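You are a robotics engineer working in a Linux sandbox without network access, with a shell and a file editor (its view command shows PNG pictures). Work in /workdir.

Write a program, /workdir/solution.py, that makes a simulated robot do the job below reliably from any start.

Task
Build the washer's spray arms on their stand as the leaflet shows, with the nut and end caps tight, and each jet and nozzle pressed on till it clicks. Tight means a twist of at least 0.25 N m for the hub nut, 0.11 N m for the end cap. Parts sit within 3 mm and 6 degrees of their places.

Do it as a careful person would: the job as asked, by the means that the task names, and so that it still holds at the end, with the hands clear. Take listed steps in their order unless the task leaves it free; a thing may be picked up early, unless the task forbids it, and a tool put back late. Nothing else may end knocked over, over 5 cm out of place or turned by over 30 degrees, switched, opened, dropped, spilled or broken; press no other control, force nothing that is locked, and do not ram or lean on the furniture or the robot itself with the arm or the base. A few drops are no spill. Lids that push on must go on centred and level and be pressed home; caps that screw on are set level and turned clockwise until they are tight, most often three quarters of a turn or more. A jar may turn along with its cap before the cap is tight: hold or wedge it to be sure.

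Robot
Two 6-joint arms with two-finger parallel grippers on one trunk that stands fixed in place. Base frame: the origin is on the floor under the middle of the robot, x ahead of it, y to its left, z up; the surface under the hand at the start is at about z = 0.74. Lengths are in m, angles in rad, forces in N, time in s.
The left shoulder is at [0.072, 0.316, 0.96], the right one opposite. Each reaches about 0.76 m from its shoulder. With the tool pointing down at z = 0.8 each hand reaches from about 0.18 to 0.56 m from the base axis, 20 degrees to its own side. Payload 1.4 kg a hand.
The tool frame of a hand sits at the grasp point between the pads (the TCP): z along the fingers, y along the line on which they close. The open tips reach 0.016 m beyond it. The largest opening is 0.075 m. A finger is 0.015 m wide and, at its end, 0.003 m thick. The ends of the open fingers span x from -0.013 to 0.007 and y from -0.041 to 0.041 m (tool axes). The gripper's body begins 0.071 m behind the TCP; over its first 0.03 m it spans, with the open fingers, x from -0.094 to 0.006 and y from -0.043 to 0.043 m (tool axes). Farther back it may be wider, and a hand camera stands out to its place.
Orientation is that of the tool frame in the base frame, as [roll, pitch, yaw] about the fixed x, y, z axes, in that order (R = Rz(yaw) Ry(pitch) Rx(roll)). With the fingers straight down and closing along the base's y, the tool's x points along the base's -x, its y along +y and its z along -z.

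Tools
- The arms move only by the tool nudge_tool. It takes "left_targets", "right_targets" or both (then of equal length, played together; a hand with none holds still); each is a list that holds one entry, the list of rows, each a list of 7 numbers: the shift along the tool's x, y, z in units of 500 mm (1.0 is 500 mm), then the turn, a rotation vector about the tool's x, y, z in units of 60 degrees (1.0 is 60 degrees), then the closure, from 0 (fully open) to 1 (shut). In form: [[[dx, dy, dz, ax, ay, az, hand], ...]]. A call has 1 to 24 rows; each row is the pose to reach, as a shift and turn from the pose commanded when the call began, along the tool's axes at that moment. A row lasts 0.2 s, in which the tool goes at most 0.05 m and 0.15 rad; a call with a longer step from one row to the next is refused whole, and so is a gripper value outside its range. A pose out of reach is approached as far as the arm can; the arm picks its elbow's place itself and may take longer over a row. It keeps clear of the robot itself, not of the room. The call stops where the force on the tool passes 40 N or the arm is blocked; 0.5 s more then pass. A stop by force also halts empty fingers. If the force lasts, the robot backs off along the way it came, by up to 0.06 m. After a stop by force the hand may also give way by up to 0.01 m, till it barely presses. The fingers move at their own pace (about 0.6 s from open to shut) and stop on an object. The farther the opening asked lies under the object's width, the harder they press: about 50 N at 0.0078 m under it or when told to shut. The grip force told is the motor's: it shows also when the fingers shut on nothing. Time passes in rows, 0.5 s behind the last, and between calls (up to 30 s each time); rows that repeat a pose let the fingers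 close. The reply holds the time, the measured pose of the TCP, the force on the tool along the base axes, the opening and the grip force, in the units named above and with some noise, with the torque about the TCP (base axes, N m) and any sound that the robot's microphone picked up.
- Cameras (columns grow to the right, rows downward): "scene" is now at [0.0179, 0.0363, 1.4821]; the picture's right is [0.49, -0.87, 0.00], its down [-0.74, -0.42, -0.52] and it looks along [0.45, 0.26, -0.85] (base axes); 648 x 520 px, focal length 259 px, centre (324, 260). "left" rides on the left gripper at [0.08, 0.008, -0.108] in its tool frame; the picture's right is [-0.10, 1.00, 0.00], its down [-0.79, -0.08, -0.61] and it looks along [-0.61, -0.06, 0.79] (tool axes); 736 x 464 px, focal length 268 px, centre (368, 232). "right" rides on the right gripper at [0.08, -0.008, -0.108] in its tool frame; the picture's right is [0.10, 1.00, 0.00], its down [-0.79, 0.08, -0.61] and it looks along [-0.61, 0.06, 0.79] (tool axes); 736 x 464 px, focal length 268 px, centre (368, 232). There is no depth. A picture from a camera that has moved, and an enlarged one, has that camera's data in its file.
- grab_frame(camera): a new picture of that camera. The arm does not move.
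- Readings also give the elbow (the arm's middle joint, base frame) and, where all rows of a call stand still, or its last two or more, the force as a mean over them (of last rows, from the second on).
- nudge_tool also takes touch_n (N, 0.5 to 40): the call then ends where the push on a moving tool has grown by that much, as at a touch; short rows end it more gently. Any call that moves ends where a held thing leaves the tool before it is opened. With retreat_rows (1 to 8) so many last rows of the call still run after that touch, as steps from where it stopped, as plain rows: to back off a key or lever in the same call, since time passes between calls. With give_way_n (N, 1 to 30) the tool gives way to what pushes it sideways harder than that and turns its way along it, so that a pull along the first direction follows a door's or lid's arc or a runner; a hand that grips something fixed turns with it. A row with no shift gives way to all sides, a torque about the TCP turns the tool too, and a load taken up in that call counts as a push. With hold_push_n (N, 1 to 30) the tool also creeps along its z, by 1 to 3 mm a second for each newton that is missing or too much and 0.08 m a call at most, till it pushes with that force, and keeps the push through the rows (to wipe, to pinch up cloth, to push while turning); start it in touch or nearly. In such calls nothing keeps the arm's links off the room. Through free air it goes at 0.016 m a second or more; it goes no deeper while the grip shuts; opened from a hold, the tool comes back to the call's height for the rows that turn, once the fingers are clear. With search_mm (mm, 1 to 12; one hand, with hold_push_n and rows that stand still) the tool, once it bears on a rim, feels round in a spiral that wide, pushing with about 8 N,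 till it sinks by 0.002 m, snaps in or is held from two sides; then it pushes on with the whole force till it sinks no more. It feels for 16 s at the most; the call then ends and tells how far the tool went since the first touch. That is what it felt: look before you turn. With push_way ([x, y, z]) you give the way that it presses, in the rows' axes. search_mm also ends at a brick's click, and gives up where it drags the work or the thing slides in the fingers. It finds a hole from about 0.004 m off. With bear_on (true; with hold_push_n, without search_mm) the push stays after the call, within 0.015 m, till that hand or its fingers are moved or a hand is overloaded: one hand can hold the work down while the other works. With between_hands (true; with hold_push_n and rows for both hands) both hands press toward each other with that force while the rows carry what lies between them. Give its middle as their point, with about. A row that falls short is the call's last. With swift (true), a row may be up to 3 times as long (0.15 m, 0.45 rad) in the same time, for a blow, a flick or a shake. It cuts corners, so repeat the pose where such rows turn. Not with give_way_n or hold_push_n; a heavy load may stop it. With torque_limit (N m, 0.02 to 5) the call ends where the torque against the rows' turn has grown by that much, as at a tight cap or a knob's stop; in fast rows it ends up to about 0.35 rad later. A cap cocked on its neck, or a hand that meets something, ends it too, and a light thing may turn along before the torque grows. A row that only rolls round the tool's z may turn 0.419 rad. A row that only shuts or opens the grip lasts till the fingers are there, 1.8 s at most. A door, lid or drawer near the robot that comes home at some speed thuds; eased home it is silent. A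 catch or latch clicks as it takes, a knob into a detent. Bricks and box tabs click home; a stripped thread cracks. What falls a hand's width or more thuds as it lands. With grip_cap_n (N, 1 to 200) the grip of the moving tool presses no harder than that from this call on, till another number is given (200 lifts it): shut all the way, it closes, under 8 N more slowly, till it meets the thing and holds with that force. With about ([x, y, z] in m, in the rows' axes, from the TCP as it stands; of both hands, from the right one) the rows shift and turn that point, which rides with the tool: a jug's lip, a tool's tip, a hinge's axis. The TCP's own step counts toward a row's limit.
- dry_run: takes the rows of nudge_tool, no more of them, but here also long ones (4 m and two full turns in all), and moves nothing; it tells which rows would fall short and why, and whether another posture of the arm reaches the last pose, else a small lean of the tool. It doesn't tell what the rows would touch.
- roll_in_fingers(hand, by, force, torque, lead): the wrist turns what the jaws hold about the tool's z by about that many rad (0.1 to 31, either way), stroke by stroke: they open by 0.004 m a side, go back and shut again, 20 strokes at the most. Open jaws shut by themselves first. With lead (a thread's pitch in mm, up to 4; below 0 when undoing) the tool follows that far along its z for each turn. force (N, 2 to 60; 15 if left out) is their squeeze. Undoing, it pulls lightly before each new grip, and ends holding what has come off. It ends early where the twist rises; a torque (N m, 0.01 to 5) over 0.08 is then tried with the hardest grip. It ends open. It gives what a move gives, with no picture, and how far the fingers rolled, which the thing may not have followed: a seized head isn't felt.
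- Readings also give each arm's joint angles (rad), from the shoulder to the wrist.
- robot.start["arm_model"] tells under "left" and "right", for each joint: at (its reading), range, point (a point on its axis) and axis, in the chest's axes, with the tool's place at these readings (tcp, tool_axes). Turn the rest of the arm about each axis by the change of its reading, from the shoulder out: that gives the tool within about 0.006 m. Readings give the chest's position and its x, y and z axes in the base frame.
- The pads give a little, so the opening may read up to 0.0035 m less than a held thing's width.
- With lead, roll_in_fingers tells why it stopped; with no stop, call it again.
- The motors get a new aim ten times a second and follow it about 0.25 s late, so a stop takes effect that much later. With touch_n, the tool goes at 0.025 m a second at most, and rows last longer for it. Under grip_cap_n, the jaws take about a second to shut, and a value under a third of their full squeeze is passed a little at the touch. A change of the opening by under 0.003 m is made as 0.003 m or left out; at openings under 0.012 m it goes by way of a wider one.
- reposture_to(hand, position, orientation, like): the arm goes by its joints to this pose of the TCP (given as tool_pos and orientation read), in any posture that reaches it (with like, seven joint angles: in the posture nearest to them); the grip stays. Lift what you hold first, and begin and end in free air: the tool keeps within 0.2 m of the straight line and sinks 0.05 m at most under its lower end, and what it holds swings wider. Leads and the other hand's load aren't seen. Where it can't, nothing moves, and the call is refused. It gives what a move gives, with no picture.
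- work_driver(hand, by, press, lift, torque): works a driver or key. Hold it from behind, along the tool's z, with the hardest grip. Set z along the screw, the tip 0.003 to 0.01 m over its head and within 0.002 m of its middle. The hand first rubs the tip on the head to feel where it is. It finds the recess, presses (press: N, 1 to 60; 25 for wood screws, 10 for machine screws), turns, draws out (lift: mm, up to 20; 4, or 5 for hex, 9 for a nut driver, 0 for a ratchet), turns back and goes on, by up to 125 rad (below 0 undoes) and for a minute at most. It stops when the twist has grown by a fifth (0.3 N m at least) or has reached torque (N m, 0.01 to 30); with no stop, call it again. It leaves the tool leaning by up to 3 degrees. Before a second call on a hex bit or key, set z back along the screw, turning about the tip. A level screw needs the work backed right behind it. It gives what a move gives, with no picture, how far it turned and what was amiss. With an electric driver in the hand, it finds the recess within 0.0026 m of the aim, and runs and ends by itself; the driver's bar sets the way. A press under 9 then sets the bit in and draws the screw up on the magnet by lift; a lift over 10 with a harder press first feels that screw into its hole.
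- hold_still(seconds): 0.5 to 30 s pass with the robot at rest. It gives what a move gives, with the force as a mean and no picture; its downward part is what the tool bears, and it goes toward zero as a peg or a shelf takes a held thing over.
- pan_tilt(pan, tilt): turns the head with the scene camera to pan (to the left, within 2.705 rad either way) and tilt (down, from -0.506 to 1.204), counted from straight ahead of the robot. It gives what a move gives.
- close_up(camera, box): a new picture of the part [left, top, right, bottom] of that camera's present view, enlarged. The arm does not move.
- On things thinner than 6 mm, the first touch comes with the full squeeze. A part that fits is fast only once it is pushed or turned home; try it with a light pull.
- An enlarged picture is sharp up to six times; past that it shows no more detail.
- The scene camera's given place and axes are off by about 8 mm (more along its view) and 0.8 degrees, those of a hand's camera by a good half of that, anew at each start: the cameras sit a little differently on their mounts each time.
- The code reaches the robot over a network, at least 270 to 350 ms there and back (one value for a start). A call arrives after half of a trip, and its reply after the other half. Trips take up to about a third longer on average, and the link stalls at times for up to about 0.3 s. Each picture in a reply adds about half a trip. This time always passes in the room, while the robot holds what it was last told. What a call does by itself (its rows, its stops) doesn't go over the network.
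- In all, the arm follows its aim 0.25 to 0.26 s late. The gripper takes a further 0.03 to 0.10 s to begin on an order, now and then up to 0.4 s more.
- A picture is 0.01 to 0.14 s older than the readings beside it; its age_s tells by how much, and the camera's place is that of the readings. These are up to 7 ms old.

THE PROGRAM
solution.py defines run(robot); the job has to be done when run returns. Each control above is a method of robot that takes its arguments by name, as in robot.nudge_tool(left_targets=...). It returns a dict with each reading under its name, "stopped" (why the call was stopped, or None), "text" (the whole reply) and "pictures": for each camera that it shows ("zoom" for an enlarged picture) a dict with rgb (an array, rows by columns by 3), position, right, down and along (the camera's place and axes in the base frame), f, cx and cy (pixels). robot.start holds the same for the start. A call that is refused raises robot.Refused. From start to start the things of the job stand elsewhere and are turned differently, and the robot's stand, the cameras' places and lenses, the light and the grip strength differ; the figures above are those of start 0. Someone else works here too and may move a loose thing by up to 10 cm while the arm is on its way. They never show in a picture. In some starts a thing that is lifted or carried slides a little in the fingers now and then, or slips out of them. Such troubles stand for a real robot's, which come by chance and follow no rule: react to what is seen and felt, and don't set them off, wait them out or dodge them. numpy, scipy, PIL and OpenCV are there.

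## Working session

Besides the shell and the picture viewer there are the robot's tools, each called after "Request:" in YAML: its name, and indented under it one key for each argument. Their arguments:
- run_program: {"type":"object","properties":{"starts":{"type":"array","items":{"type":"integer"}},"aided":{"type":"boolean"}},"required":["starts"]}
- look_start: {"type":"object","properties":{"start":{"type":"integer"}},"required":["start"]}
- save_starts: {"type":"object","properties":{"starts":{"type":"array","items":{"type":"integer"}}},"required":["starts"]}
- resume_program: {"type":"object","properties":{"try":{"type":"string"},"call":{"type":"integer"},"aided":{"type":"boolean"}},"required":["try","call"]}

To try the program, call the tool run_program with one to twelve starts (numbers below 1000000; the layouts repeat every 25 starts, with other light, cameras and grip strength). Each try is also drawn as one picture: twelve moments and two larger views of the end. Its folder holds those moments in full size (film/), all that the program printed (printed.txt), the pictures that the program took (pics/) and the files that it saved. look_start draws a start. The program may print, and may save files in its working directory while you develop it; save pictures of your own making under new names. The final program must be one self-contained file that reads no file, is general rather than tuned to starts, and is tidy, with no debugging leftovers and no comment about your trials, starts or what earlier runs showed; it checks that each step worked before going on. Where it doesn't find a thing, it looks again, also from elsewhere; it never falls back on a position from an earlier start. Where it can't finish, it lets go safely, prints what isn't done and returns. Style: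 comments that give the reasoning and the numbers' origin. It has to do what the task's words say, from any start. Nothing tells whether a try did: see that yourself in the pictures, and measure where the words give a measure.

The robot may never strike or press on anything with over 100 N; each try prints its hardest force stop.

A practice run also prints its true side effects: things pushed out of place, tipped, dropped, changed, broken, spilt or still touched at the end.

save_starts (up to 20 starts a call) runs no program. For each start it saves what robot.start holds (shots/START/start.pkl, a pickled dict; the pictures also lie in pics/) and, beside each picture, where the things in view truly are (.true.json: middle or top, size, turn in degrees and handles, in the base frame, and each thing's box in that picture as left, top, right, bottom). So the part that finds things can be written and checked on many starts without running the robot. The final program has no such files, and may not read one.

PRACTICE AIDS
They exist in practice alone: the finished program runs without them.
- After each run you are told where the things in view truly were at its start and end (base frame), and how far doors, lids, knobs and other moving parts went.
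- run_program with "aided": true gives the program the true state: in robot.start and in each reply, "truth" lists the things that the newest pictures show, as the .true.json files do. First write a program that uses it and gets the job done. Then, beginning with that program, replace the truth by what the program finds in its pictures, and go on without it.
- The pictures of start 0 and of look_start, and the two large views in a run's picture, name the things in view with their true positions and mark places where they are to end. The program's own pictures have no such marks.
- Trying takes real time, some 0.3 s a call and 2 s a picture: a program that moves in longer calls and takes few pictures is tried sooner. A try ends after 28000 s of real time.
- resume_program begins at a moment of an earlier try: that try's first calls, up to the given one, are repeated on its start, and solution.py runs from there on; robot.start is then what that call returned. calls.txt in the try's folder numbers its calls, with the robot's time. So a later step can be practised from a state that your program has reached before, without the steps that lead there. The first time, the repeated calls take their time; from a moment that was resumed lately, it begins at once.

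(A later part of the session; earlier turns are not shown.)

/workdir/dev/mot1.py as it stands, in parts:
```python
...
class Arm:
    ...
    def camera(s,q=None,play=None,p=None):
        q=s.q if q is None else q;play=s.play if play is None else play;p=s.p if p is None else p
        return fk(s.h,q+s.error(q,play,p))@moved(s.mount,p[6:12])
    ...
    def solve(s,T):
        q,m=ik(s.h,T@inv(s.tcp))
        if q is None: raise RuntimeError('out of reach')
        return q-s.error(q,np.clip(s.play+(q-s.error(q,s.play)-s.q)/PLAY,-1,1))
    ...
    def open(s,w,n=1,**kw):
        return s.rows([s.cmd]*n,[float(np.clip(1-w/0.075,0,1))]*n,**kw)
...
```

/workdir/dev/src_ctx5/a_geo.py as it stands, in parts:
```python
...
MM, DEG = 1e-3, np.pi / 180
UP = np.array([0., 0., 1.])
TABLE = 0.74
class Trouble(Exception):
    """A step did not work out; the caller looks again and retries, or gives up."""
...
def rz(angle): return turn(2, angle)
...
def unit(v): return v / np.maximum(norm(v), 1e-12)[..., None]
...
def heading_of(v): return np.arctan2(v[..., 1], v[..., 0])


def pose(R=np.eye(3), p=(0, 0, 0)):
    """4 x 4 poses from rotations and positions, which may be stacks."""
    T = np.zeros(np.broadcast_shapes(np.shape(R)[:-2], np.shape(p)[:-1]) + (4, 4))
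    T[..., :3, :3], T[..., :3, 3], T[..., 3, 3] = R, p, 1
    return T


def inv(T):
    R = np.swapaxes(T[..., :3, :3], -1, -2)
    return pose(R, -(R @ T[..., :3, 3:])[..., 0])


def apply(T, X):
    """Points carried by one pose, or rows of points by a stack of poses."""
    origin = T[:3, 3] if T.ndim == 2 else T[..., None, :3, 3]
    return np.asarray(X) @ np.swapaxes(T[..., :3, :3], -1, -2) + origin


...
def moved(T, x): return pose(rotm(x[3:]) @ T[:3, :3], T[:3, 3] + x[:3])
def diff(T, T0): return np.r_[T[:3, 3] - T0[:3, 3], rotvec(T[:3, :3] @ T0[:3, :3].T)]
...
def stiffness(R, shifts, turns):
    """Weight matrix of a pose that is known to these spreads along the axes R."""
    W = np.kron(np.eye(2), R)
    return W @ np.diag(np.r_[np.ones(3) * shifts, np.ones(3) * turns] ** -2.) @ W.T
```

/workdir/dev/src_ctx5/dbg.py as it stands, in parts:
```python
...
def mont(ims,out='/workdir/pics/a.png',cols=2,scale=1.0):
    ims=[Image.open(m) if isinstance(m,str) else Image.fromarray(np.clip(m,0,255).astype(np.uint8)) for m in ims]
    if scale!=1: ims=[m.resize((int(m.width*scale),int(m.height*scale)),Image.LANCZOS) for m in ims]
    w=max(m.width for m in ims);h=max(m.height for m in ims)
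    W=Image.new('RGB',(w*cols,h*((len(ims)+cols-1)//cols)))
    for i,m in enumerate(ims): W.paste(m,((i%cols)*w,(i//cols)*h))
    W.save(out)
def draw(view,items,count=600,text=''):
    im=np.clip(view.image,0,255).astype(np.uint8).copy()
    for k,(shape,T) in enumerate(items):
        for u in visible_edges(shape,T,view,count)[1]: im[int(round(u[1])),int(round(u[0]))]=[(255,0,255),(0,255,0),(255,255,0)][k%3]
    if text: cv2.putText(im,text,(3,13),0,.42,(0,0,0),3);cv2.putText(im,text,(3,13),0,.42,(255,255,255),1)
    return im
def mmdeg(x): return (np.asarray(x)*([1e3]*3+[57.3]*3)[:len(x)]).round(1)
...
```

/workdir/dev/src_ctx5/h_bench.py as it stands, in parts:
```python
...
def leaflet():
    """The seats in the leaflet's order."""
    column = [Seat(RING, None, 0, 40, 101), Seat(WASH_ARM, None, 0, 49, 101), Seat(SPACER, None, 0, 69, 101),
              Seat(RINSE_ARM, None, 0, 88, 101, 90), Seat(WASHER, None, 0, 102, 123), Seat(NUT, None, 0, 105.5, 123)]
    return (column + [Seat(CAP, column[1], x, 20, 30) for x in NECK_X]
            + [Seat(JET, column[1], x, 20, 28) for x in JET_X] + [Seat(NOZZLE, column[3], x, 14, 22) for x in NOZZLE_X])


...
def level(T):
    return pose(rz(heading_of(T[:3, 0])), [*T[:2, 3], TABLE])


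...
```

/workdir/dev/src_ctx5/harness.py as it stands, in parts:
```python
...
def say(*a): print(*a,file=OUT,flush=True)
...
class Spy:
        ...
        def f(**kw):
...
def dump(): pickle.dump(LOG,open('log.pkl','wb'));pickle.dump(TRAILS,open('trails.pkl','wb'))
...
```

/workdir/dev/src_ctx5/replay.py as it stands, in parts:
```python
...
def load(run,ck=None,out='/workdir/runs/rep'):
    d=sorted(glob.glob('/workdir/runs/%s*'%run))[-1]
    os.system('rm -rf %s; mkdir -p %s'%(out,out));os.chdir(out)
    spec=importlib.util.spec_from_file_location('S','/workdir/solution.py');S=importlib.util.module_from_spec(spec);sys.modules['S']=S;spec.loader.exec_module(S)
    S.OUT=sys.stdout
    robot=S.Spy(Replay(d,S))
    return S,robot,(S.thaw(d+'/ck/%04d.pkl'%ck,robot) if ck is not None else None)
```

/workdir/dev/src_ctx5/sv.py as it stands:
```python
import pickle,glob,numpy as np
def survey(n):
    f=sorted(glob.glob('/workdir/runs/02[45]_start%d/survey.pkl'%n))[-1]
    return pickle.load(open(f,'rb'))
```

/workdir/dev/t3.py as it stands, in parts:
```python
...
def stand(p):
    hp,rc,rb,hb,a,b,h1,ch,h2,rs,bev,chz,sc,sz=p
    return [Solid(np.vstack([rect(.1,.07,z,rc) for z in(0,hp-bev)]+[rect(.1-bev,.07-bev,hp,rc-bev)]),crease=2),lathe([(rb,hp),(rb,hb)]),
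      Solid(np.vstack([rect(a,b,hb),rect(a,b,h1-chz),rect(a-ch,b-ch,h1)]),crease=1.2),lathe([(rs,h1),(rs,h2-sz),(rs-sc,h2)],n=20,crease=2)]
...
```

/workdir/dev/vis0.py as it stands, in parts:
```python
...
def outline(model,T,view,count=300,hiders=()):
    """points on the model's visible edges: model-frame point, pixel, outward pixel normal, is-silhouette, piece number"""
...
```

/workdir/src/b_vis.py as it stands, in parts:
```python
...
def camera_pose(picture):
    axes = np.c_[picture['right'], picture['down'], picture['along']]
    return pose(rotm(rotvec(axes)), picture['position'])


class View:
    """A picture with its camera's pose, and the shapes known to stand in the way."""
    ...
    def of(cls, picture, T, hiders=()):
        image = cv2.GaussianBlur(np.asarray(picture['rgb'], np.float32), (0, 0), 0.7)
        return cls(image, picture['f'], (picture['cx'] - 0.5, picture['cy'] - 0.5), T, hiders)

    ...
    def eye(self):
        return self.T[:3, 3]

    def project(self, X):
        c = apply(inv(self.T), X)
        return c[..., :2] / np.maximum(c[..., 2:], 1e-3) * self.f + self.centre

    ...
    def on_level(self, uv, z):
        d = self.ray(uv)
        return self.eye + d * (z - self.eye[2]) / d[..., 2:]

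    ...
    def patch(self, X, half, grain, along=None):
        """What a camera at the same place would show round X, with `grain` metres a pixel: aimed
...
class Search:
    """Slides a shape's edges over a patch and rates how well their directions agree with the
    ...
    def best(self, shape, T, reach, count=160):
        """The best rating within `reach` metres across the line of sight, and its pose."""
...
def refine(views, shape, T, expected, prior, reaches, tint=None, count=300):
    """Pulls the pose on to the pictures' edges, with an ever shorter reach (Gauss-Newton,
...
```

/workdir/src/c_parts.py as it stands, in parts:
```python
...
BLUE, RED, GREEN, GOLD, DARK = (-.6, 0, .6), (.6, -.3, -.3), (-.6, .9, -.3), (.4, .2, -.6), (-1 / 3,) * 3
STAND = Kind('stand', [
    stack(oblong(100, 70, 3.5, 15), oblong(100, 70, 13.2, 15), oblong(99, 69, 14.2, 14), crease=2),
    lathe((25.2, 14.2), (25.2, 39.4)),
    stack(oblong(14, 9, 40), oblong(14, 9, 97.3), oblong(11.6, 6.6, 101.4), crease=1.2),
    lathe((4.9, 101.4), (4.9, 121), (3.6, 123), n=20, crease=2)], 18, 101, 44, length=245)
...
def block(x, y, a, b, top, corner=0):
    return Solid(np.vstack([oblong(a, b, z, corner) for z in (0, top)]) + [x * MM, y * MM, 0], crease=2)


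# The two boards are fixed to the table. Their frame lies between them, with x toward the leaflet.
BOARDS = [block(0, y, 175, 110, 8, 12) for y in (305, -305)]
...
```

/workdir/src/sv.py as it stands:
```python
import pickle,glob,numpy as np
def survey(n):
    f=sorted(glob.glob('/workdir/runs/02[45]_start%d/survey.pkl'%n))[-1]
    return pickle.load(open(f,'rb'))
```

View /workdir/pics/a.png

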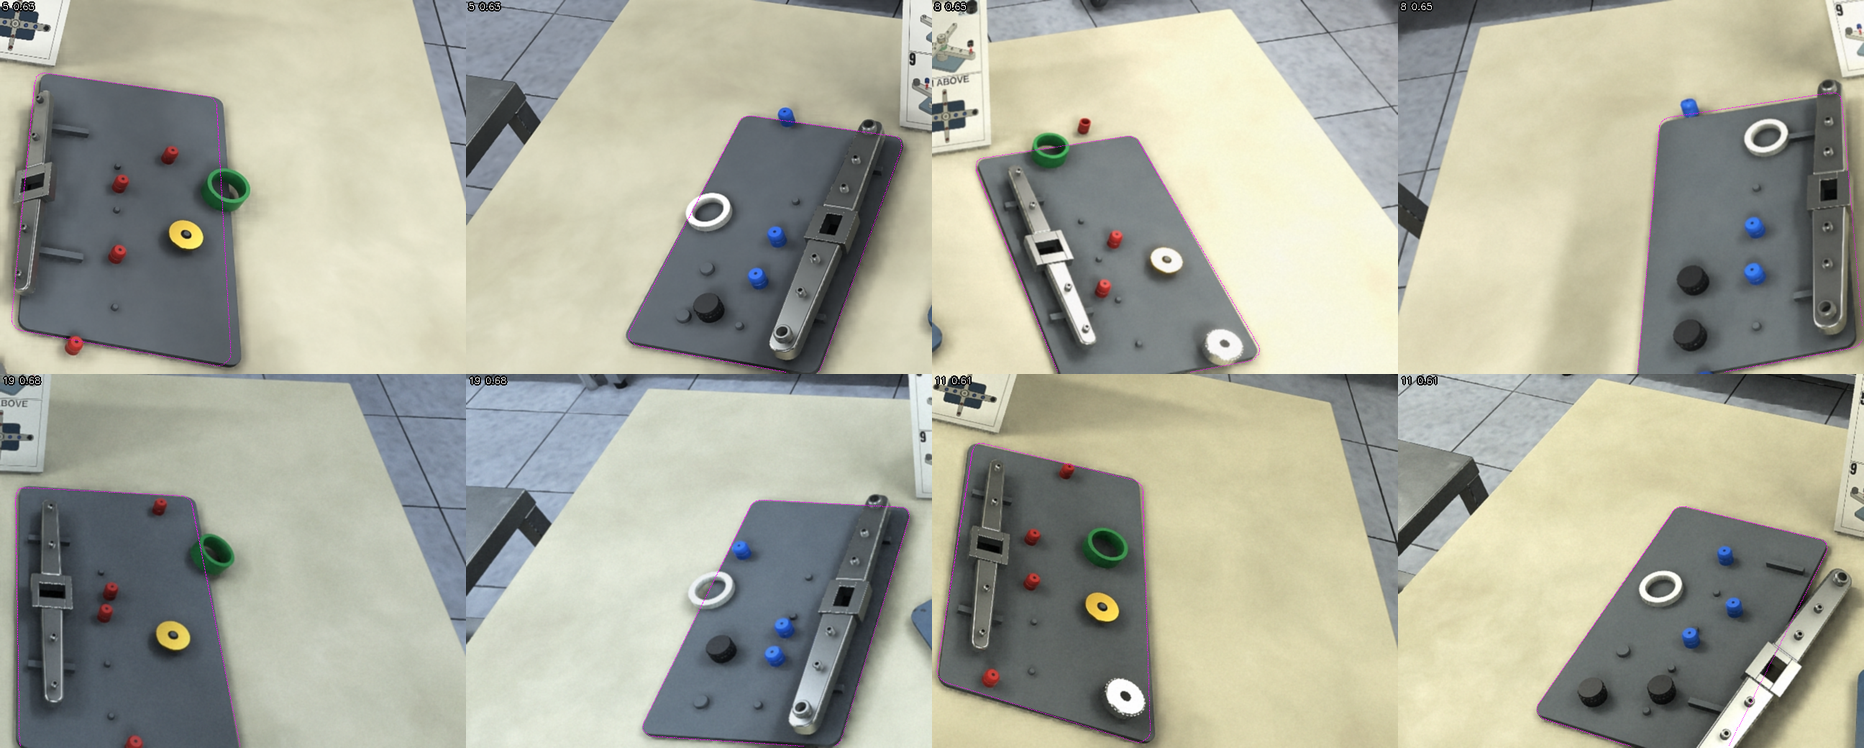

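```bash
cd /workdir/src; python - <<'EOF'
s=open('c_parts.py').read()
i=s.index("# The two boards are fixed")
s=s[:i]+'''# The parts lie on and round two boards, left and right of the stand; x points toward the leaflet.
BOARD = [block(0, 0, 175, 110, 8, 12)]
FITTINGS = [      # pegs and rests on each of them
    [block(x, -10, 4, 4, 14) for x in (-135, -75, -15, 45)] + [block(x, 55, 7, 7, 14, 6) for x in (-135, -70)]
    + [block(x, -75, 4, 25, 18) for x in (-110, 110)],
    [block(x, 15, 4, 4, 14) for x in (-135, -75, -15, 45)] + [block(-40, -55, 9, 9, 18, 8), block(-40, -55, 4, 4, 24)]
    + [block(x, 75, 4, 25, 18) for x in (-85, 85)]]
'''
open('c_parts.py','w').write(s)
EOF
cat > k_survey.py <<'EOF'
from j_mount import *
# ---------------------------------------------------------------- finding things in plan views

def blur(image, sigma):
    return cv2.GaussianBlur(image, (0, 0), sigma)


def peaks(score, plan, z, apart, count):
    """The places of the highest local maxima of a score over a plan, and their scores."""
    v, u = np.nonzero((score >= cv2.dilate(score, np.ones((2 * int(apart) + 1,) * 2))) & (score > 0))
    k = np.argsort(-score[v, u])[:count]
    return list(zip(plan.on_level(np.c_[u[k], v[k]], z), score[v, u][k]))


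def mosaic(views, X, half, grain):
    """One plan from pictures that were taken from one place, each laid over those before it."""
    plan = views[0].patch(X, half, grain, -UP)
    for view in views[1:]:
        tile = view.patch(X, half, grain, -UP)
        np.copyto(plan.image, tile.image, where=tile.valid[..., None] > 0)
    return plan


def find_stand(view):
    """The stand is the blue patch within reach that has the plate's outline."""
    grain = 4 * MM
    plan = view.patch(np.array([0.3, 0, TABLE]), 0.55, grain, -UP)
    blue = np.log(plan.image + 20) @ np.float32(BLUE) * plan.valid
    search, tries = Search(plan, BLUE), []
    for X, score in peaks(blur(blue, 0.035 / grain) - blur(blue, 0.09 / grain), plan, TABLE + 0.014, 0.08 / grain, 3):
        for yaw in np.arange(0, 180, 4) * DEG:
            rating, T = search.best(STAND.shape[:1], pose(rz(yaw), [*X[:2], TABLE]), 0.025)
            tries.append((rating * score ** 2, rating, T))
    _, rating, T = max(tries, key=lambda t: t[0], default=(0, 0, None))
    if rating < 0.35:
        raise Trouble('the stand is not in sight')
    return T


def find_boards(view, stand):
    """The frame of the two boards, which lie 0.61 m apart with the stand between them."""
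    search = Search(view.patch(stand[:3, 3], 0.65, 4 * MM, -UP), DARK)
    both = [block(0, y, 175, 110, 8) for y in (305, -305)]
    rating, T = max((search.best(both, pose(rz(heading_of(stand[:3, 3]) + yaw), stand[:3, 3]), 0.16, 200)
                     for yaw in np.arange(-70, 71, 2) * DEG), key=lambda t: t[0])
    if rating < 0.35:
        raise Trouble('the boards are not in sight')
    return T


def fit_flat(plan, shape, T, tint, spread):
    """The pose of a thing that lies flat near T, and its weight matrix. A camera that is not yet
    levelled sees it off in height and lean as well, by `spread` times 15 mm and 1 degree."""
    search = Search(plan.patch(T[:3, 3], 0.25, 2.5 * MM, -UP), tint)
    T = max((search.best(shape[:1], moved(T, np.r_[0, 0, 0, UP * yaw]), 0.03, 200)
             for yaw in np.arange(-8, 9, 2) * DEG), key=lambda t: t[0])[1]
    prior = stiffness(np.eye(3), [0.02, 0.02, 0.015 * spread], [spread * DEG, spread * DEG, 0.1])
    rough = refine([plan], shape[:1], T, T, prior, np.array([10, 8, 6, 4, 3]) * MM, tint)[0]
    T, share, H = refine([plan], shape, rough, T, prior, np.array([3, 2, 2]) * MM, None if shape[1:] else tint, 500)
    say('   flat', round(share, 2), mmdeg(diff(T, level(T)))[2:5], mmdeg(np.sqrt(np.diag(np.linalg.inv(H)))))  #DBG
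    return T, H


def levelling(eye, fits):
    """The camera's error in height and lean, as the motion that lays these things flat on the table."""
    H, pull = np.diag(np.array([0.012, DEG, DEG]) ** -2.), np.zeros(3)
    for T, weight in fits:
        x, y, _ = T[:3, 3] - eye
        J = np.array([[1, y, -x], [0, 1, 0], [0, 0, 1]])
        W = np.linalg.inv(np.linalg.inv(weight)[2:5, 2:5] + np.diag([MM, 0.2 * DEG, 0.2 * DEG]) ** 2)
        H, pull = H + J.T @ W @ J, pull + J.T @ W @ diff(level(T), T)[2:5]
    centre = pose(p=eye)
    return moved(centre, np.r_[0, 0, np.linalg.solve(H, pull), 0]) @ inv(centre)
EOF
cat > t14.py <<'EOF'
from dbg import *
from sv import survey
import builtins
builtins.say=lambda *a:print(*a) if len(sys.argv)>1 else 0;builtins.mmdeg=mmdeg
from k_survey import *
for n in range(20):
    t0=time.time()
    s=survey(n);Bt=s['B']@pose(p=[.545,0,0])
    views=[View.of(p,camera_pose(p)) for p in s['pics']]
    S=find_stand(views[0]);B=find_boards(views[0],S)
    plan=mosaic(views,B[:3,3],.7,MM)
    fits=[fit_flat(plan,STAND.shape,S,BLUE,1)]+[fit_flat(plan,BOARD,B@pose(p=[0,y,0]),DARK,1) for y in(.305,-.305)]
    C=levelling(plan.eye,fits)
    S,L,R=[C@f[0] for f in fits]
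    st=[t for t in s['truth'] if t['name']=='arm stand'][0]
    print(n,'stand',mmdeg(S[:3,3]-st['centre'])[:2],round((heading_of(S[:3,0])/DEG-st['yaw']+90)%180-90,1),mmdeg(diff(S,level(S)))[2:5],'L',mmdeg(diff(L,Bt@pose(p=[0,.305,0]))),'R',mmdeg(diff(R,Bt@pose(p=[0,-.305,0]))),round(time.time()-t0,1))
EOF
time python t14.py
```

```text
0 stand [12.2 -2.6] -0.0 [ 1.8  0.1 -0.2] L [16.  -0.6 -1.3  0.  -0.1 -0.5] R [ 9.5 -2.   0.   0.1  0.2 -0.5] 0.6
1 stand [1.2 7.4] 0.0 [ 2.   0.1 -0.1] L [ 5.8  7.9 -1.2  0.  -0.1 -0.4] R [ 0.5  6.8 -0.4 -0.   0.1 -0.4] 0.6
2 stand [-3.1  5.3] 0.6 [ 2.   0.2 -0.2] L [-4.4  6.7 -1.3 -0.  -0.   0.6] R [ 1.1  5.7 -0.2 -0.   0.1  0.6] 0.6
3 stand [2.9 3.5] 0.2 [ 1.6  0.1 -0.2] L [ 2.9  3.9 -0.7 -0.  -0.   0.2] R [ 3.9  3.2 -0.5  0.   0.1  0.1] 0.6
4 stand [0.4 5.9] 0.9 [ 1.6  0.  -0.2] L [-1.3  6.4 -0.9  0.   0.   0.6] R [ 4.2  6.4 -0.5 -0.   0.1  0.5] 0.6
5 stand [  7.9 -15.9] 0.9 [ 9.3 -0.3  1.2] L [  2.8 -15.    3.6  -0.9  -0.2   0.2] R [ 15.7 -35.7  -9.5  -1.6  -0.1  -0.2] 0.6
6 stand [-17.1  11.9] 0.9 [4.2 0.5 0.1] L [-8.9 20.2 -8.5  0.1  0.   2.6] R [-14.   14.9   0.1   0.3   0.3   0.7] 0.6
7 stand [0.1 2.5] 0.7 [ 1.9 -0.2 -0.1] L [-1.3  3.  -0.1 -0.   0.1  0.4] R [ 3.3  1.2 -1.3  0.  -0.1  0.4] 0.6
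8 stand [ 1.7 -2.9] -0.6 [0.4 0.  0. ] L [ 4.7  8.5 -0.9  0.   0.3 -0.7] R [-5.8 -3.   1.8  0.5 -0.3 -0.1] 0.6
9 stand [ 8.4 -7.1] -1.2 [ 1.7  0.1 -0.2] L [15.3 -6.6 -1.2  0.  -0.1 -0.8] R [ 5.5 -7.7 -0.1  0.1  0.2 -0.8] 0.6
10 stand [ 5.3 10. ] -0.2 [ 1.5  0.1 -0.2] L [ 5.5 11.4 -1.2  0.  -0.1  0.3] R [ 6.9 10.4  0.1  0.1  0.2  0.2] 0.6
11 stand [-1.4  6.6] 0.2 [ 1.5  0.  -0.2] L [ 2.4  3.2 -0.8  0.   0.   0.6] R [ 1.1  8.2 -0.5 -0.   0.1  1.7] 0.6
12 stand [1.9 6.7] 0.2 [-1.3  0.   0.6] L [-2.3  6.7 -1.   0.1  0.2  0.1] R [-2.5 11.5  5.6  1.  -0.4  1.2] 0.6
13 stand [ -7.6 -26.8] 0.8 [10.8 -0.2  0.3] L [-14.6 -23.3   3.1  -2.1   0.4   0.4] R [ 31.  -64.4 -18.4  -1.1  -0.7   1.2] 0.6
14 stand [-46.2   7.8] 0.3 [ 2.2 -0.2 -0.6] L [-1.   8.9 -0.3  0.  -0.  -0.1] R [-2.3  7.9 -0.5  0.1  0.1 -0.1] 0.6
15 stand [3.1 3.1] -0.1 [ 1.4  0.2 -0.1] L [ 5.1  3.8 -1.  -0.  -0.1 -0.1] R [ 3.   2.9 -0.1  0.   0.1 -0.1] 0.6
16 stand [ 1.5 -9.6] -0.3 [ 0.9  0.1 -0.1] L [ 6.  -8.4 -0.9  0.  -0.1 -0.6] R [-1.4 -9.2  0.3  0.   0.2 -0.6] 0.6
17 stand [-7.1 -9.3] -0.6 [ 1.7  0.2 -0.1] L [-3.4 -8.2 -1.2 -0.  -0.  -0.3] R [-8.1 -8.9  0.1  0.   0.2 -0.4] 0.6
18 stand [ 2.9 -0.7] -0.0 [0.8 0.1 0.1] L [ 4.3  0.2 -1.   0.   0.2 -0.2] R [-1.6 -0.5  0.9  0.3 -0.3 -0. ] 0.6
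19 stand [4.5 7.5] -0.2 [-2.4  0.5 -0.5] L [11.3  4.3 -2.4  0.3 -0.4 -0.3] R [-1.2 10.4  3.7  0.1  0.8 -2.2] 0.6
real	0m12.056s
user	0m13.756s
sys	0m0.494s
```

```bash
cd /workdir/src; cat > t15.py <<'EOF'
from dbg import *
from sv import survey
import builtins
builtins.say=print;builtins.mmdeg=mmdeg
from k_survey import *
ims=[]
for n in (5,13,14,19):
    s=survey(n)
    views=[View.of(p,camera_pose(p)) for p in s['pics']]
    S=find_stand(views[0]);B=find_boards(views[0],S)
    plan=mosaic(views,B[:3,3],.48,MM)
    fits=[fit_flat(plan,STAND.shape,S,BLUE,1)]+[fit_flat(plan,BOARD,B@pose(p=[0,y,0]),DARK,1) for y in(.305,-.305)]
    ims.append(draw(plan,[(STAND.shape,fits[0][0]),(BOARD,fits[1][0]),(BOARD,fits[2][0])],1500,'%d'%n)[170:-170])
mont(ims,cols=2,scale=.9)
EOF
python t15.py
```

```text
   flat 0.68 [12.3  0.6  0.9] [1.5 0.4 2.  0.2 0.3 0.2]
   flat 0.8 [11.3  0.  -0.5] [0.8 0.7 1.4 0.2 0.2 0.1]
   flat 0.58 [-12.8  -0.6  -0.2] [1.1 0.6 1.8 0.5 0.4 0.2]
   flat 0.72 [23.5  0.7 -0.3] [1.  0.4 1.4 0.2 0.3 0.2]
   flat 0.92 [21.2 -1.1 -0.2] [0.5 0.2 0.7 0.2 0.1 0.1]
   flat 0.67 [-10.7  -0.2  -1.3] [1.6 1.1 1.6 0.2 0.2 0.2]
   flat 0.43 [-1.9 -0.1  0. ] [1.1 0.3 1.8 0.3 0.5 0.3]
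   flat 0.95 [-4.8  0.2  0.6] [0.6 0.5 1.  0.2 0.1 0.1]
   flat 0.97 [-6.9  0.2  0.7] [0.5 0.2 0.8 0.2 0.1 0.1]
   flat 0.95 [-4.3  0.1 -0.1] [0.7 0.3 1.1 0.2 0.2 0.1]
   flat 0.92 [-6.5 -0.1 -0. ] [0.7 0.6 1.1 0.2 0.1 0.1]
   flat 0.92 [ 4.1 -0.3  1.3] [0.5 0.2 0.9 0.2 0.1 0.1]
```

View /workdir/pics/a.png

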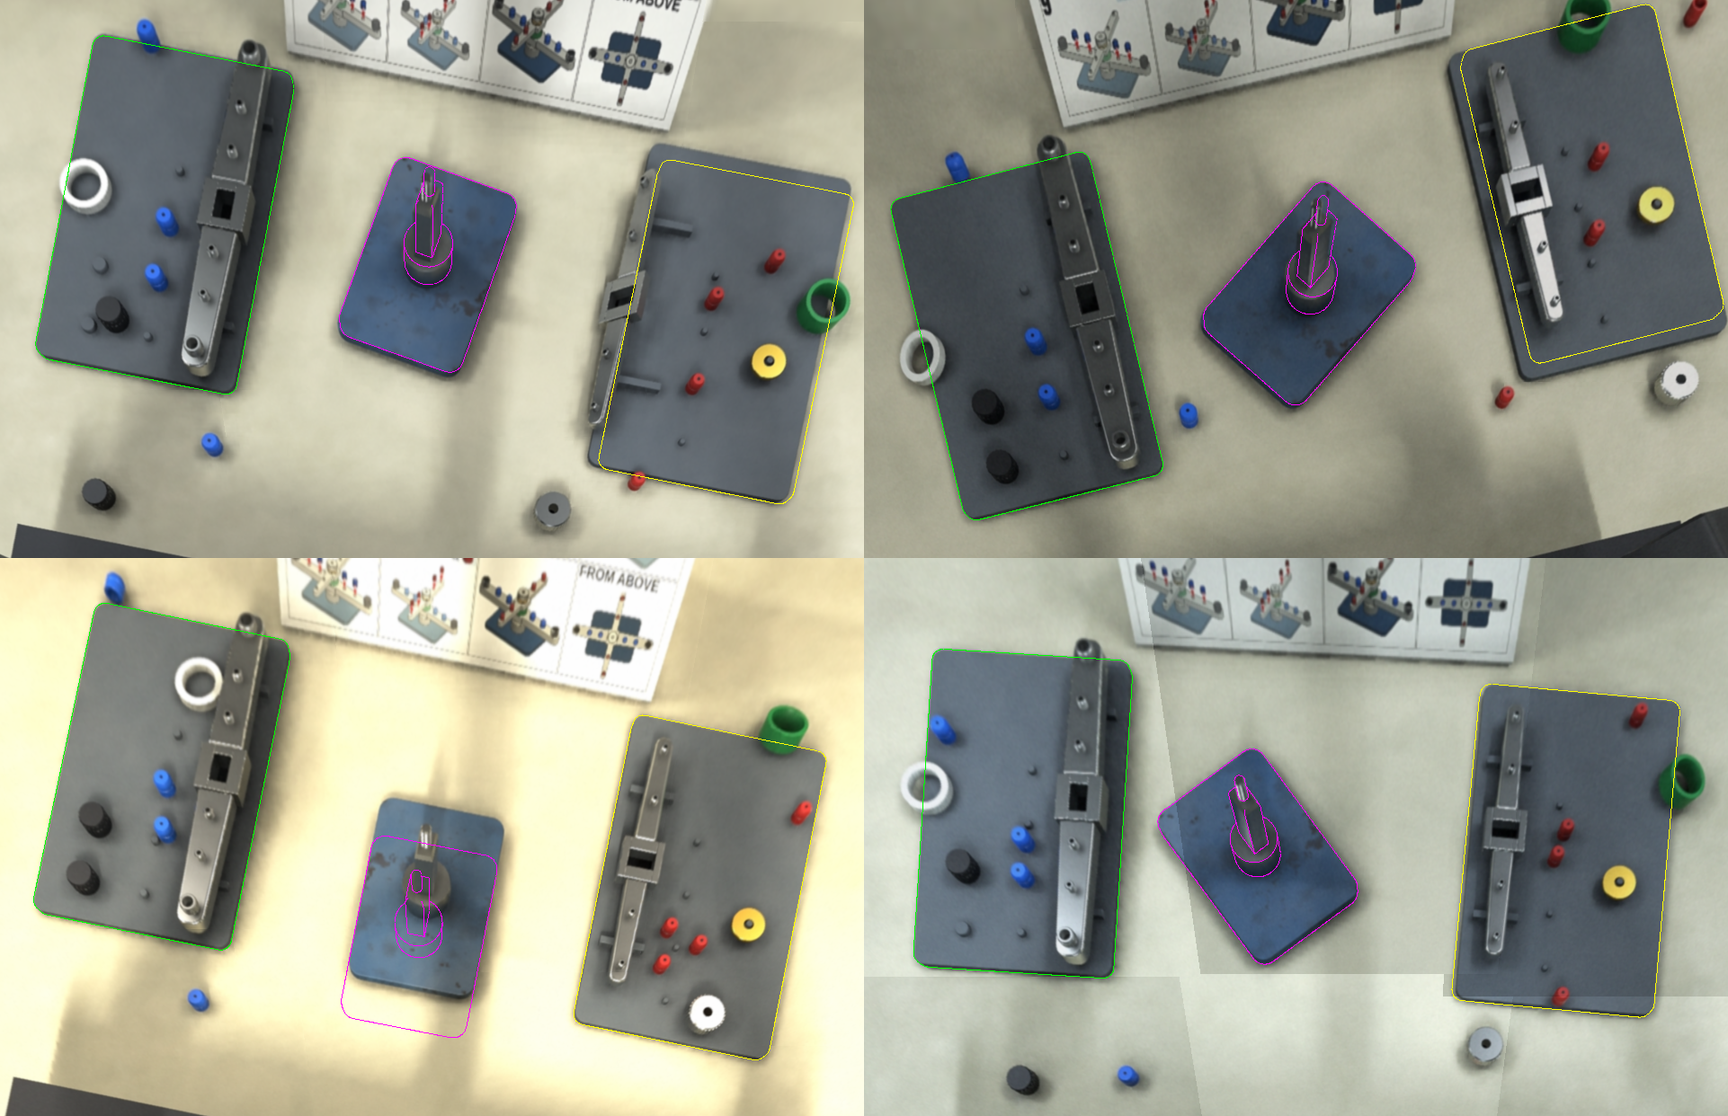

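```bash
cd /workdir/src; python - <<'EOF'
s=open('k_survey.py').read()
s=s.replace('''        tile = view.patch(X, half, grain, -UP)
        np.copyto(plan.image, tile.image, where=tile.valid[..., None] > 0)
''','''        tile = view.patch(X, half, grain, -UP)
        k = tile.valid > 0
        if k.any():
            # The exposure differs from picture to picture.
            plan.image[k] = tile.image[k] * np.median((plan.image[k][::50] + 1) / (tile.image[k][::50] + 1), 0)
''')
s=s.replace("search, tries = Search(plan, BLUE), []","search, tries = Search(plan, BLUE, STARK), []")
s=s.replace("pose(rz(yaw), [*X[:2], TABLE]), 0.025)","pose(rz(yaw), [*X[:2], TABLE]), 0.05)")
s=s.replace("4 * MM, -UP), DARK)","4 * MM, -UP), DARK, STARK)")
old=s[s.index("    search = Search(plan.patch(T[:3, 3], 0.25"):s.index("    prior = stiffness(np.eye(3), [0.02, 0.02, 0.015")]
s=s.replace(old,'''    search, away = Search(plan.patch(T[:3, 3], 0.25, 3 * MM, -UP), tint, STARK), unit(T[:3, 3] - plan.eye)
    T = max((search.best(shape[:1], moved(T, np.r_[away * d * spread, UP * yaw]), 0.03, 200)
             for yaw in np.arange(-8, 9, 2) * DEG for d in np.arange(-3, 4) * 0.012), key=lambda t: t[0])[1]
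''')
s=s.replace("def blur(image","STARK = 10      # grey levels a pixel; the boards and the plate stand out far more than shadows do\n\n\ndef blur(image")
s=s.replace("rating < 0.35","rating < 0.25")
open('k_survey.py','w').write(s)
EOF
sed -i "s/^    _, rating, T = max(tries, key=lambda t: t\[0\], default=(0, 0, None))/&\n    say('   find_stand', rating)  #DBG/; s/^    if rating < 0.25:\$/    say('   rating', rating)  #DBG\n&/" k_survey.py; sed -i '/find_stand., rating/d' k_survey.py; python t14.py v | awk '/rating/{printf "%.2f ",$2;next} /flat/{printf "s%s ",$2;next} {print}'
```

```text
0.64 0.77 s0.9 s0.92 s0.81 0 stand [12.3 -2.6] -0.0 [ 1.7  0.1 -0.2] L [16.  -0.5 -1.4  0.  -0.1 -0.5] R [ 9.5 -1.9  0.1  0.1  0.2 -0.5] 0.9
0.70 0.84 s0.97 s0.93 s0.95 1 stand [1.2 7.4] 0.0 [ 1.9  0.1 -0.1] L [ 5.8  7.9 -1.2  0.  -0.1 -0.4] R [ 0.5  6.8 -0.4  0.   0.1 -0.4] 0.9
0.61 0.85 s0.94 s0.9 s0.96 2 stand [-3.   5.3] 0.6 [ 2.   0.2 -0.2] L [-4.4  6.6 -1.3 -0.  -0.   0.6] R [ 1.1  5.7 -0.1  0.   0.1  0.6] 0.8
0.49 0.73 s0.96 s0.91 s0.99 3 stand [2.9 3.5] 0.2 [ 1.5  0.1 -0.2] L [ 2.9  3.9 -0.6 -0.  -0.   0.2] R [ 3.9  3.2 -0.5  0.   0.1  0.1] 0.9
0.51 0.67 s0.92 s0.78 s0.96 4 stand [0.8 5.4] 0.9 [ 1.3 -0.  -0.2] L [-1.4  5.2 -0.5  0.1  0.1  0.7] R [ 4.6  5.9 -0.5 -0.1  0.   0.5] 0.8
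0.66 0.59 s0.97 s0.93 s0.72 5 stand [-1.1  2.1] 0.3 [-0.6  0.4 -0.4] L [-0.   2.6 -1.7  0.2 -0.3  0.1] R [-4.5  4.9  3.2 -0.1  0.7 -0.3] 0.8
0.66 0.50 s0.95 s0.46 s0.81 6 stand [-24.6  18.6] 0.9 [2.4 1.  0.7] L [-19.1  34.5 -12.9   1.1   0.2   0.4] R [-33.   18.6   5.8   0.4   0.9   0.5] 0.8
0.66 0.54 s0.96 s0.89 s0.93 7 stand [-2.8  2.1] 0.7 [ 1.8 -0.2  0.2] L [-6.8  2.4  0.1 -0.3 -0.3  0.2] R [ 0.4  0.8 -1.4 -0.   0.2  0.4] 0.9
0.75 0.78 s0.97 s0.82 s0.95 8 stand [ 4.8 -3.4] -0.6 [ 0.7 -0.  -0.2] L [ 7.6  8.  -0.2  0.   0.1 -0.7] R [ 1.3 -4.9 -0.   0.   0.1 -0.4] 1.0
0.68 0.70 s0.93 s0.97 s0.98 9 stand [ 8.4 -7. ] -1.2 [ 1.7  0.1 -0.2] L [15.3 -6.5 -1.2  0.  -0.1 -0.8] R [ 5.4 -7.6 -0.   0.1  0.2 -0.8] 0.9
0.64 0.83 s0.92 s0.94 s0.95 10 stand [ 5.3 10.1] -0.2 [ 1.3  0.1 -0.2] L [ 5.5 11.5 -1.2  0.  -0.1  0.3] R [ 6.8 10.4  0.1  0.1  0.2  0.2] 0.8
0.69 0.71 s0.95 s0.85 s1.0 11 stand [-1.4  6.5] 0.2 [ 1.5  0.  -0.2] L [ 2.4  3.2 -0.8  0.1  0.   0.6] R [ 1.1  8.2 -0.4 -0.   0.1  1.7] 0.8
0.54 0.54 s0.97 s0.94 s0.74 12 stand [10.2  5.4] 0.2 [-0.2 -0.1 -0. ] L [ 8.5  5.7 -0.4  0.1  0.4  0.2] R [ 7.2  6.3  1.6  0.4 -0.3  0.6] 0.8
0.54 0.48 s0.94 s0.92 s0.66 13 stand [-10.2 -19.2] 0.1 [12.7 -1.8 -0. ] L [-12.1 -19.2   1.8  -1.8   0.2   0.4] R [ 35.  -60.8 -24.3  -0.9  -0.7   1.1] 0.8
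0.80 0.86 s0.96 s0.95 s0.97 14 stand [-2.5  7.8] 0.3 [ 1.1  0.1 -0.2] L [-1.3  8.4 -0.5 -0.  -0.  -0.1] R [-2.6  7.5 -0.3  0.   0.1 -0.1] 0.8
0.66 0.82 s0.95 s0.94 s0.95 15 stand [3.2 3.1] -0.1 [ 1.4  0.2 -0.1] L [ 5.1  3.7 -0.9 -0.1 -0.1 -0.1] R [ 3.1  2.9 -0.2  0.   0.1 -0.1] 0.8
0.71 0.75 s0.96 s0.92 s0.92 16 stand [ 1.5 -9.6] -0.3 [ 0.7  0.1 -0.2] L [ 6.  -8.4 -0.9  0.  -0.1 -0.6] R [-1.5 -9.1  0.4  0.1  0.2 -0.6] 0.8
0.65 0.77 s0.95 s0.92 s0.91 17 stand [-7.1 -9.2] -0.6 [ 1.7  0.2 -0.1] L [-3.3 -8.2 -1.2 -0.  -0.  -0.3] R [-8.1 -8.9  0.1  0.   0.2 -0.4] 0.8
0.66 0.72 s0.94 s0.96 s0.87 18 stand [ 2.9 -0.7] -0.0 [0.7 0.1 0.1] L [ 4.3  0.2 -1.   0.1  0.2 -0.2] R [-1.7 -0.4  1.   0.3 -0.2 -0. ] 0.9
0.70 0.76 s0.95 s0.91 s0.92 19 stand [4.6 7.5] -0.2 [-2.5  0.5 -0.5] L [11.2  4.3 -2.4  0.3 -0.4 -0.3] R [-1.2 10.4  3.7  0.1  0.8 -2.2] 0.8
```

```bash
cd /workdir/src; python - <<'EOF'
s=open('k_survey.py').read()
s=s.replace("UP * yaw]), 0.03, 200)","UP * yaw]), 0.045, 200)").replace("plan.patch(T[:3, 3], 0.25, 3 * MM","plan.patch(T[:3, 3], 0.27, 3 * MM")
s=s.replace("    return T, H\n","    return T, H * (1 if share > 0.65 else 1e-4)\n")
open('k_survey.py','w').write(s)
EOF
python t14.py v | awk '/rating/{printf "%.2f ",$2;next} /flat/{printf "s%s ",$2;next} {print}' | egrep ' (5|6|12|13|19|7) stand'; cat > t15.py <<'EOF'
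from dbg import *
from sv import survey
import builtins
builtins.say=lambda *a:0;builtins.mmdeg=mmdeg
from k_survey import *
ims=[]
for n in (5,12,19,13):
    s=survey(n)
    views=[View.of(p,camera_pose(p)) for p in s['pics']]
    S=find_stand(views[0]);B=find_boards(views[0],S)
    plan=mosaic(views,B[:3,3],.7,MM)
    T=fit_flat(plan,BOARD,B@pose(p=[0,-.305,0]),DARK,1)[0]
    ims.append(draw(plan.patch(T[:3,3],.22,.001,-UP),[(BOARD+FITTINGS[1],T)],2500,'%d'%n))
mont(ims,cols=4,scale=1)
EOF
python t15.py
```

```text
0.66 0.59 s0.97 s0.93 s0.72 5 stand [-1.1  2.1] 0.3 [-0.6  0.4 -0.4] L [-0.   2.6 -1.7  0.2 -0.3  0.1] R [-4.5  4.9  3.2 -0.1  0.7 -0.3] 0.9
0.66 0.50 s0.95 s0.46 s0.81 6 stand [-17.9  12.4] 0.9 [-3.3  0.5  0.2] L [-12.2  28.1 -22.8   0.6  -0.3   0.4] R [-26.3  12.4   3.5  -0.1   0.4   0.5] 0.9
0.66 0.54 s0.96 s0.89 s0.93 7 stand [-2.8  2.1] 0.7 [ 1.8 -0.2  0.2] L [-6.8  2.4  0.1 -0.3 -0.3  0.2] R [ 0.4  0.8 -1.4 -0.   0.2  0.4] 0.9
0.54 0.54 s0.97 s0.94 s0.74 12 stand [10.2  5.4] 0.2 [-0.2 -0.1 -0. ] L [ 8.5  5.7 -0.4  0.1  0.4  0.2] R [ 7.2  6.3  1.6  0.4 -0.3  0.6] 0.9
0.54 0.48 s0.94 s0.92 s0.69 13 stand [-11.1 -18.8] 0.1 [11.8 -1.8  0. ] L [-12.9 -18.7   1.   -1.7   0.3   0.4] R [ 12.4 -57.4 -21.1  -0.4  -0.6   1. ] 0.9
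0.70 0.76 s0.95 s0.91 s0.92 19 stand [4.6 7.5] -0.2 [-2.5  0.5 -0.5] L [11.2  4.3 -2.4  0.3 -0.4 -0.3] R [-1.2 10.4  3.7  0.1  0.8 -2.2] 0.8
```

View /workdir/pics/a.png

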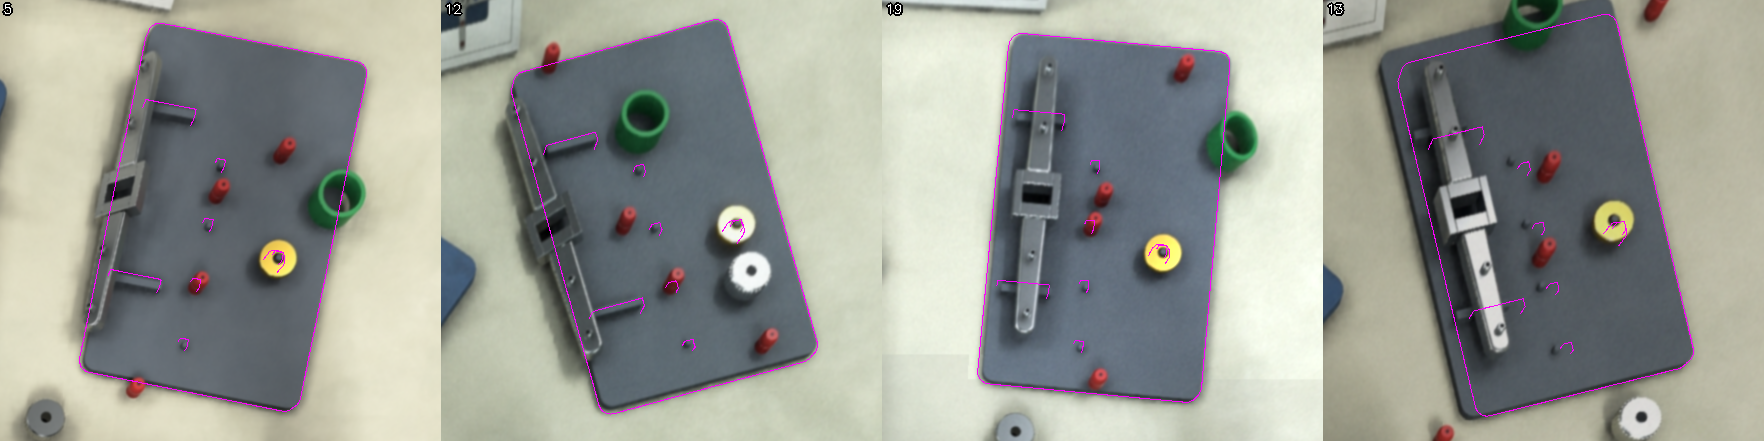

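```bash
cd /workdir/src; python - <<'EOF'
s=open('k_survey.py').read()
s=s.replace("for d in np.arange(-3, 4) * 0.012)","for d in np.arange(-5, 6) * 0.012)")
old=s[s.index("def levelling("):]
new='''def levelling(camera, fits):
    """The camera's error, as the least motion of it that lays these things flat on the table."""
    H, pull = stiffness(camera[:3, :3], [0.006, 0.006, 0.015], DEG), np.zeros(6)
    for T, weight in fits:
        x, y, _ = (T - camera)[:3, 3]
        J = np.eye(6)[2:5] + np.outer([1, 0, 0], [0, 0, 0, y, -x, 0])
        W = np.linalg.inv(np.linalg.inv(weight)[2:5, 2:5] + np.diag([1.5 * MM, 0.3 * DEG, 0.3 * DEG]) ** 2)
        H, pull = H + J.T @ W @ J, pull + J.T @ W @ diff(level(T), T)[2:5]
    return moved(camera, np.linalg.solve(H, pull)) @ inv(camera)


def covered(view, things, margin):
    """The pixels that these things take up, widened by so many pixels."""
    mask = np.zeros_like(view.valid)
    for shape, T in things:
        for piece in shape:
            X = apply(T, piece.points)
            X[:, 2] = np.minimum(X[:, 2], view.eye[2] - 0.05)
            cv2.fillConvexPoly(mask, cv2.convexHull(np.rint(view.project(X)).astype(np.int32)), 1)
    return cv2.dilate(mask, np.ones((2 * int(margin) + 1,) * 2)) > 0


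def standing_out(plan, grain):
    """How the colours differ from the median of the 70 mm around, which is the ground's."""
    ground = cv2.medianBlur(np.uint8(np.clip(plan.image, 0, 255)), 2 * int(0.035 / grain) + 1)
    return np.log((plan.image + 20) / (np.float32(ground) + 20))
'''
s=s.replace(old,new)
open('k_survey.py','w').write(s)
EOF
cat > t16.py <<'EOF'
from dbg import *
from sv import survey
import builtins
builtins.say=lambda *a:0;builtins.mmdeg=mmdeg
from k_survey import *
import pickle
for n in range(20):
    s=survey(n);Bt=s['B']@pose(p=[.545,0,0])
    views=[View.of(p,camera_pose(p)) for p in s['pics']]
    S=find_stand(views[0]);B=find_boards(views[0],S)
    plan=mosaic(views,B[:3,3],.7,MM)
    fits=[fit_flat(plan,STAND.shape,S,BLUE,1)]+[fit_flat(plan,BOARD,B@pose(p=[0,y,0]),DARK,1) for y in(.305,-.305)]
    C=levelling(views[0].T,fits)
    S,L,R=[C@f[0] for f in fits]
    st=[t for t in s['truth'] if t['name']=='arm stand'][0]
    print(n,'stand',mmdeg(S[:3,3]-st['centre'])[:2],mmdeg(diff(S,level(S)))[2:5],'L',mmdeg(diff(L,Bt@pose(p=[0,.305,0]))),'R',mmdeg(diff(R,Bt@pose(p=[0,-.305,0]))))
    pickle.dump((C,level(S),level(L),level(R),C@B),open('/workdir/dev/fix%d.pkl'%n,'wb'))
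EOF
python t16.py; cat > t17.py <<'EOF'
from dbg import *
from sv import survey
import builtins
builtins.say=lambda *a:0;builtins.mmdeg=mmdeg
from k_survey import *
ims=[]
for n in (0,13,14,16):
    s=survey(n);C,S,L,R,B=pickle.load(open('/workdir/dev/fix%d.pkl'%n,'rb'))
    views=[View.of(p,C@camera_pose(p)) for p in s['pics']]
    plan=mosaic(views,B[:3,3]+.015*UP,.56,2*MM)
    F=standing_out(plan,2*MM)
    ims+=[np.vstack([plan.image[100:-80],128+F[100:-80]*150])]
mont(ims,cols=4,scale=.85)
EOF
python t17.py
```

```text
0 stand [14.3 -1.3] [ 1.7  0.1 -0.2] L [18.1  0.8 -1.4  0.  -0.1 -0.5] R [11.5 -0.6  0.1  0.1  0.3 -0.5]
1 stand [2.  7.4] [ 1.9  0.1 -0.1] L [ 6.6  7.9 -1.3  0.  -0.  -0.4] R [ 1.3  6.8 -0.4  0.   0.1 -0.4]
2 stand [0.1 6. ] [ 1.9  0.2 -0.1] L [-1.3  7.3 -1.4 -0.  -0.   0.6] R [ 4.2  6.4 -0.1  0.   0.2  0.6]
3 stand [-0.7  2.7] [ 1.5  0.1 -0.2] L [-0.7  3.1 -0.7 -0.  -0.   0.2] R [ 0.3  2.3 -0.6  0.   0.1  0.1]
4 stand [2.6 5.9] [ 1.3 -0.  -0.2] L [ 0.4  5.8 -0.5  0.1  0.1  0.7] R [ 6.4  6.5 -0.6 -0.1  0.   0.5]
5 stand [12.6  8.9] [-3.2  0.8 -0.7] L [13.6  9.3 -2.5  0.6 -0.6  0.1] R [ 4.5 15.   5.7 -0.1  1.2 -0.7]
6 stand [-12.2  18.9] [-3.2  0.5  0.2] L [ 11.3  69.8 -59.6   0.5   0.1   0.6] R [-20.7  18.9   3.7  -0.1   0.4   0.5]
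7 stand [2.2 1. ] [ 1.8 -0.2  0.2] L [-1.8  1.3  0.2 -0.2 -0.3  0.2] R [ 5.4 -0.3 -1.5  0.   0.1  0.4]
8 stand [ 3.9 -3.4] [ 0.7 -0.  -0.2] L [ 6.7  8.1 -0.3  0.   0.1 -0.7] R [ 0.5 -4.9 -0.   0.   0.1 -0.4]
9 stand [ 7.2 -7.3] [ 1.7  0.1 -0.2] L [14.2 -6.7 -1.2  0.  -0.1 -0.8] R [ 4.3 -7.9 -0.1  0.1  0.2 -0.8]
10 stand [ 6.2 10.4] [ 1.4  0.1 -0.2] L [ 6.3 11.7 -1.2  0.  -0.1  0.3] R [ 7.6 10.7  0.1  0.1  0.2  0.2]
11 stand [-1.8  6.5] [ 1.5  0.  -0.2] L [ 2.1  3.1 -0.9  0.1  0.   0.6] R [ 0.7  8.2 -0.5 -0.   0.1  1.7]
12 stand [6.6 6.2] [-0.3 -0.1 -0. ] L [ 4.9  6.4 -0.5  0.1  0.4  0.2] R [ 3.6  7.   1.6  0.4 -0.3  0.6]
13 stand [-1.5  0.6] [ 1.5 -0.1 -0.1] L [-3.3  0.8 -0.2 -0.   0.1  0.4] R [ 1.  -0.3 -0.3  0.   0.   0.4]
14 stand [-3.3  7.7] [ 1.1  0.1 -0.2] L [-2.1  8.3 -0.5 -0.   0.  -0.1] R [-3.4  7.4 -0.3  0.   0.2 -0.1]
15 stand [3.9 3.3] [ 1.4  0.2 -0.1] L [ 5.8  3.9 -0.9 -0.  -0.1 -0.1] R [ 3.8  3.1 -0.2  0.   0.1 -0.1]
16 stand [ 1.  -9.7] [ 0.7  0.1 -0.2] L [ 5.5 -8.5 -0.9  0.  -0.  -0.6] R [-2.  -9.2  0.4  0.1  0.2 -0.6]
17 stand [-3.1 -9.2] [ 1.7  0.2 -0.1] L [ 0.7 -8.2 -1.3 -0.  -0.  -0.3] R [-4.1 -8.9  0.1  0.   0.2 -0.4]
18 stand [ 0.4 -1.5] [0.6 0.1 0.1] L [ 1.8 -0.5 -1.2  0.   0.2 -0.2] R [-4.2 -1.2  0.9  0.3 -0.2 -0. ]
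19 stand [5.6 7.8] [-2.3  0.6 -0.5] L [12.2  4.6 -2.1  0.3 -0.4 -0.3] R [-0.2 10.8  3.7  0.1  0.9 -2.2]
```

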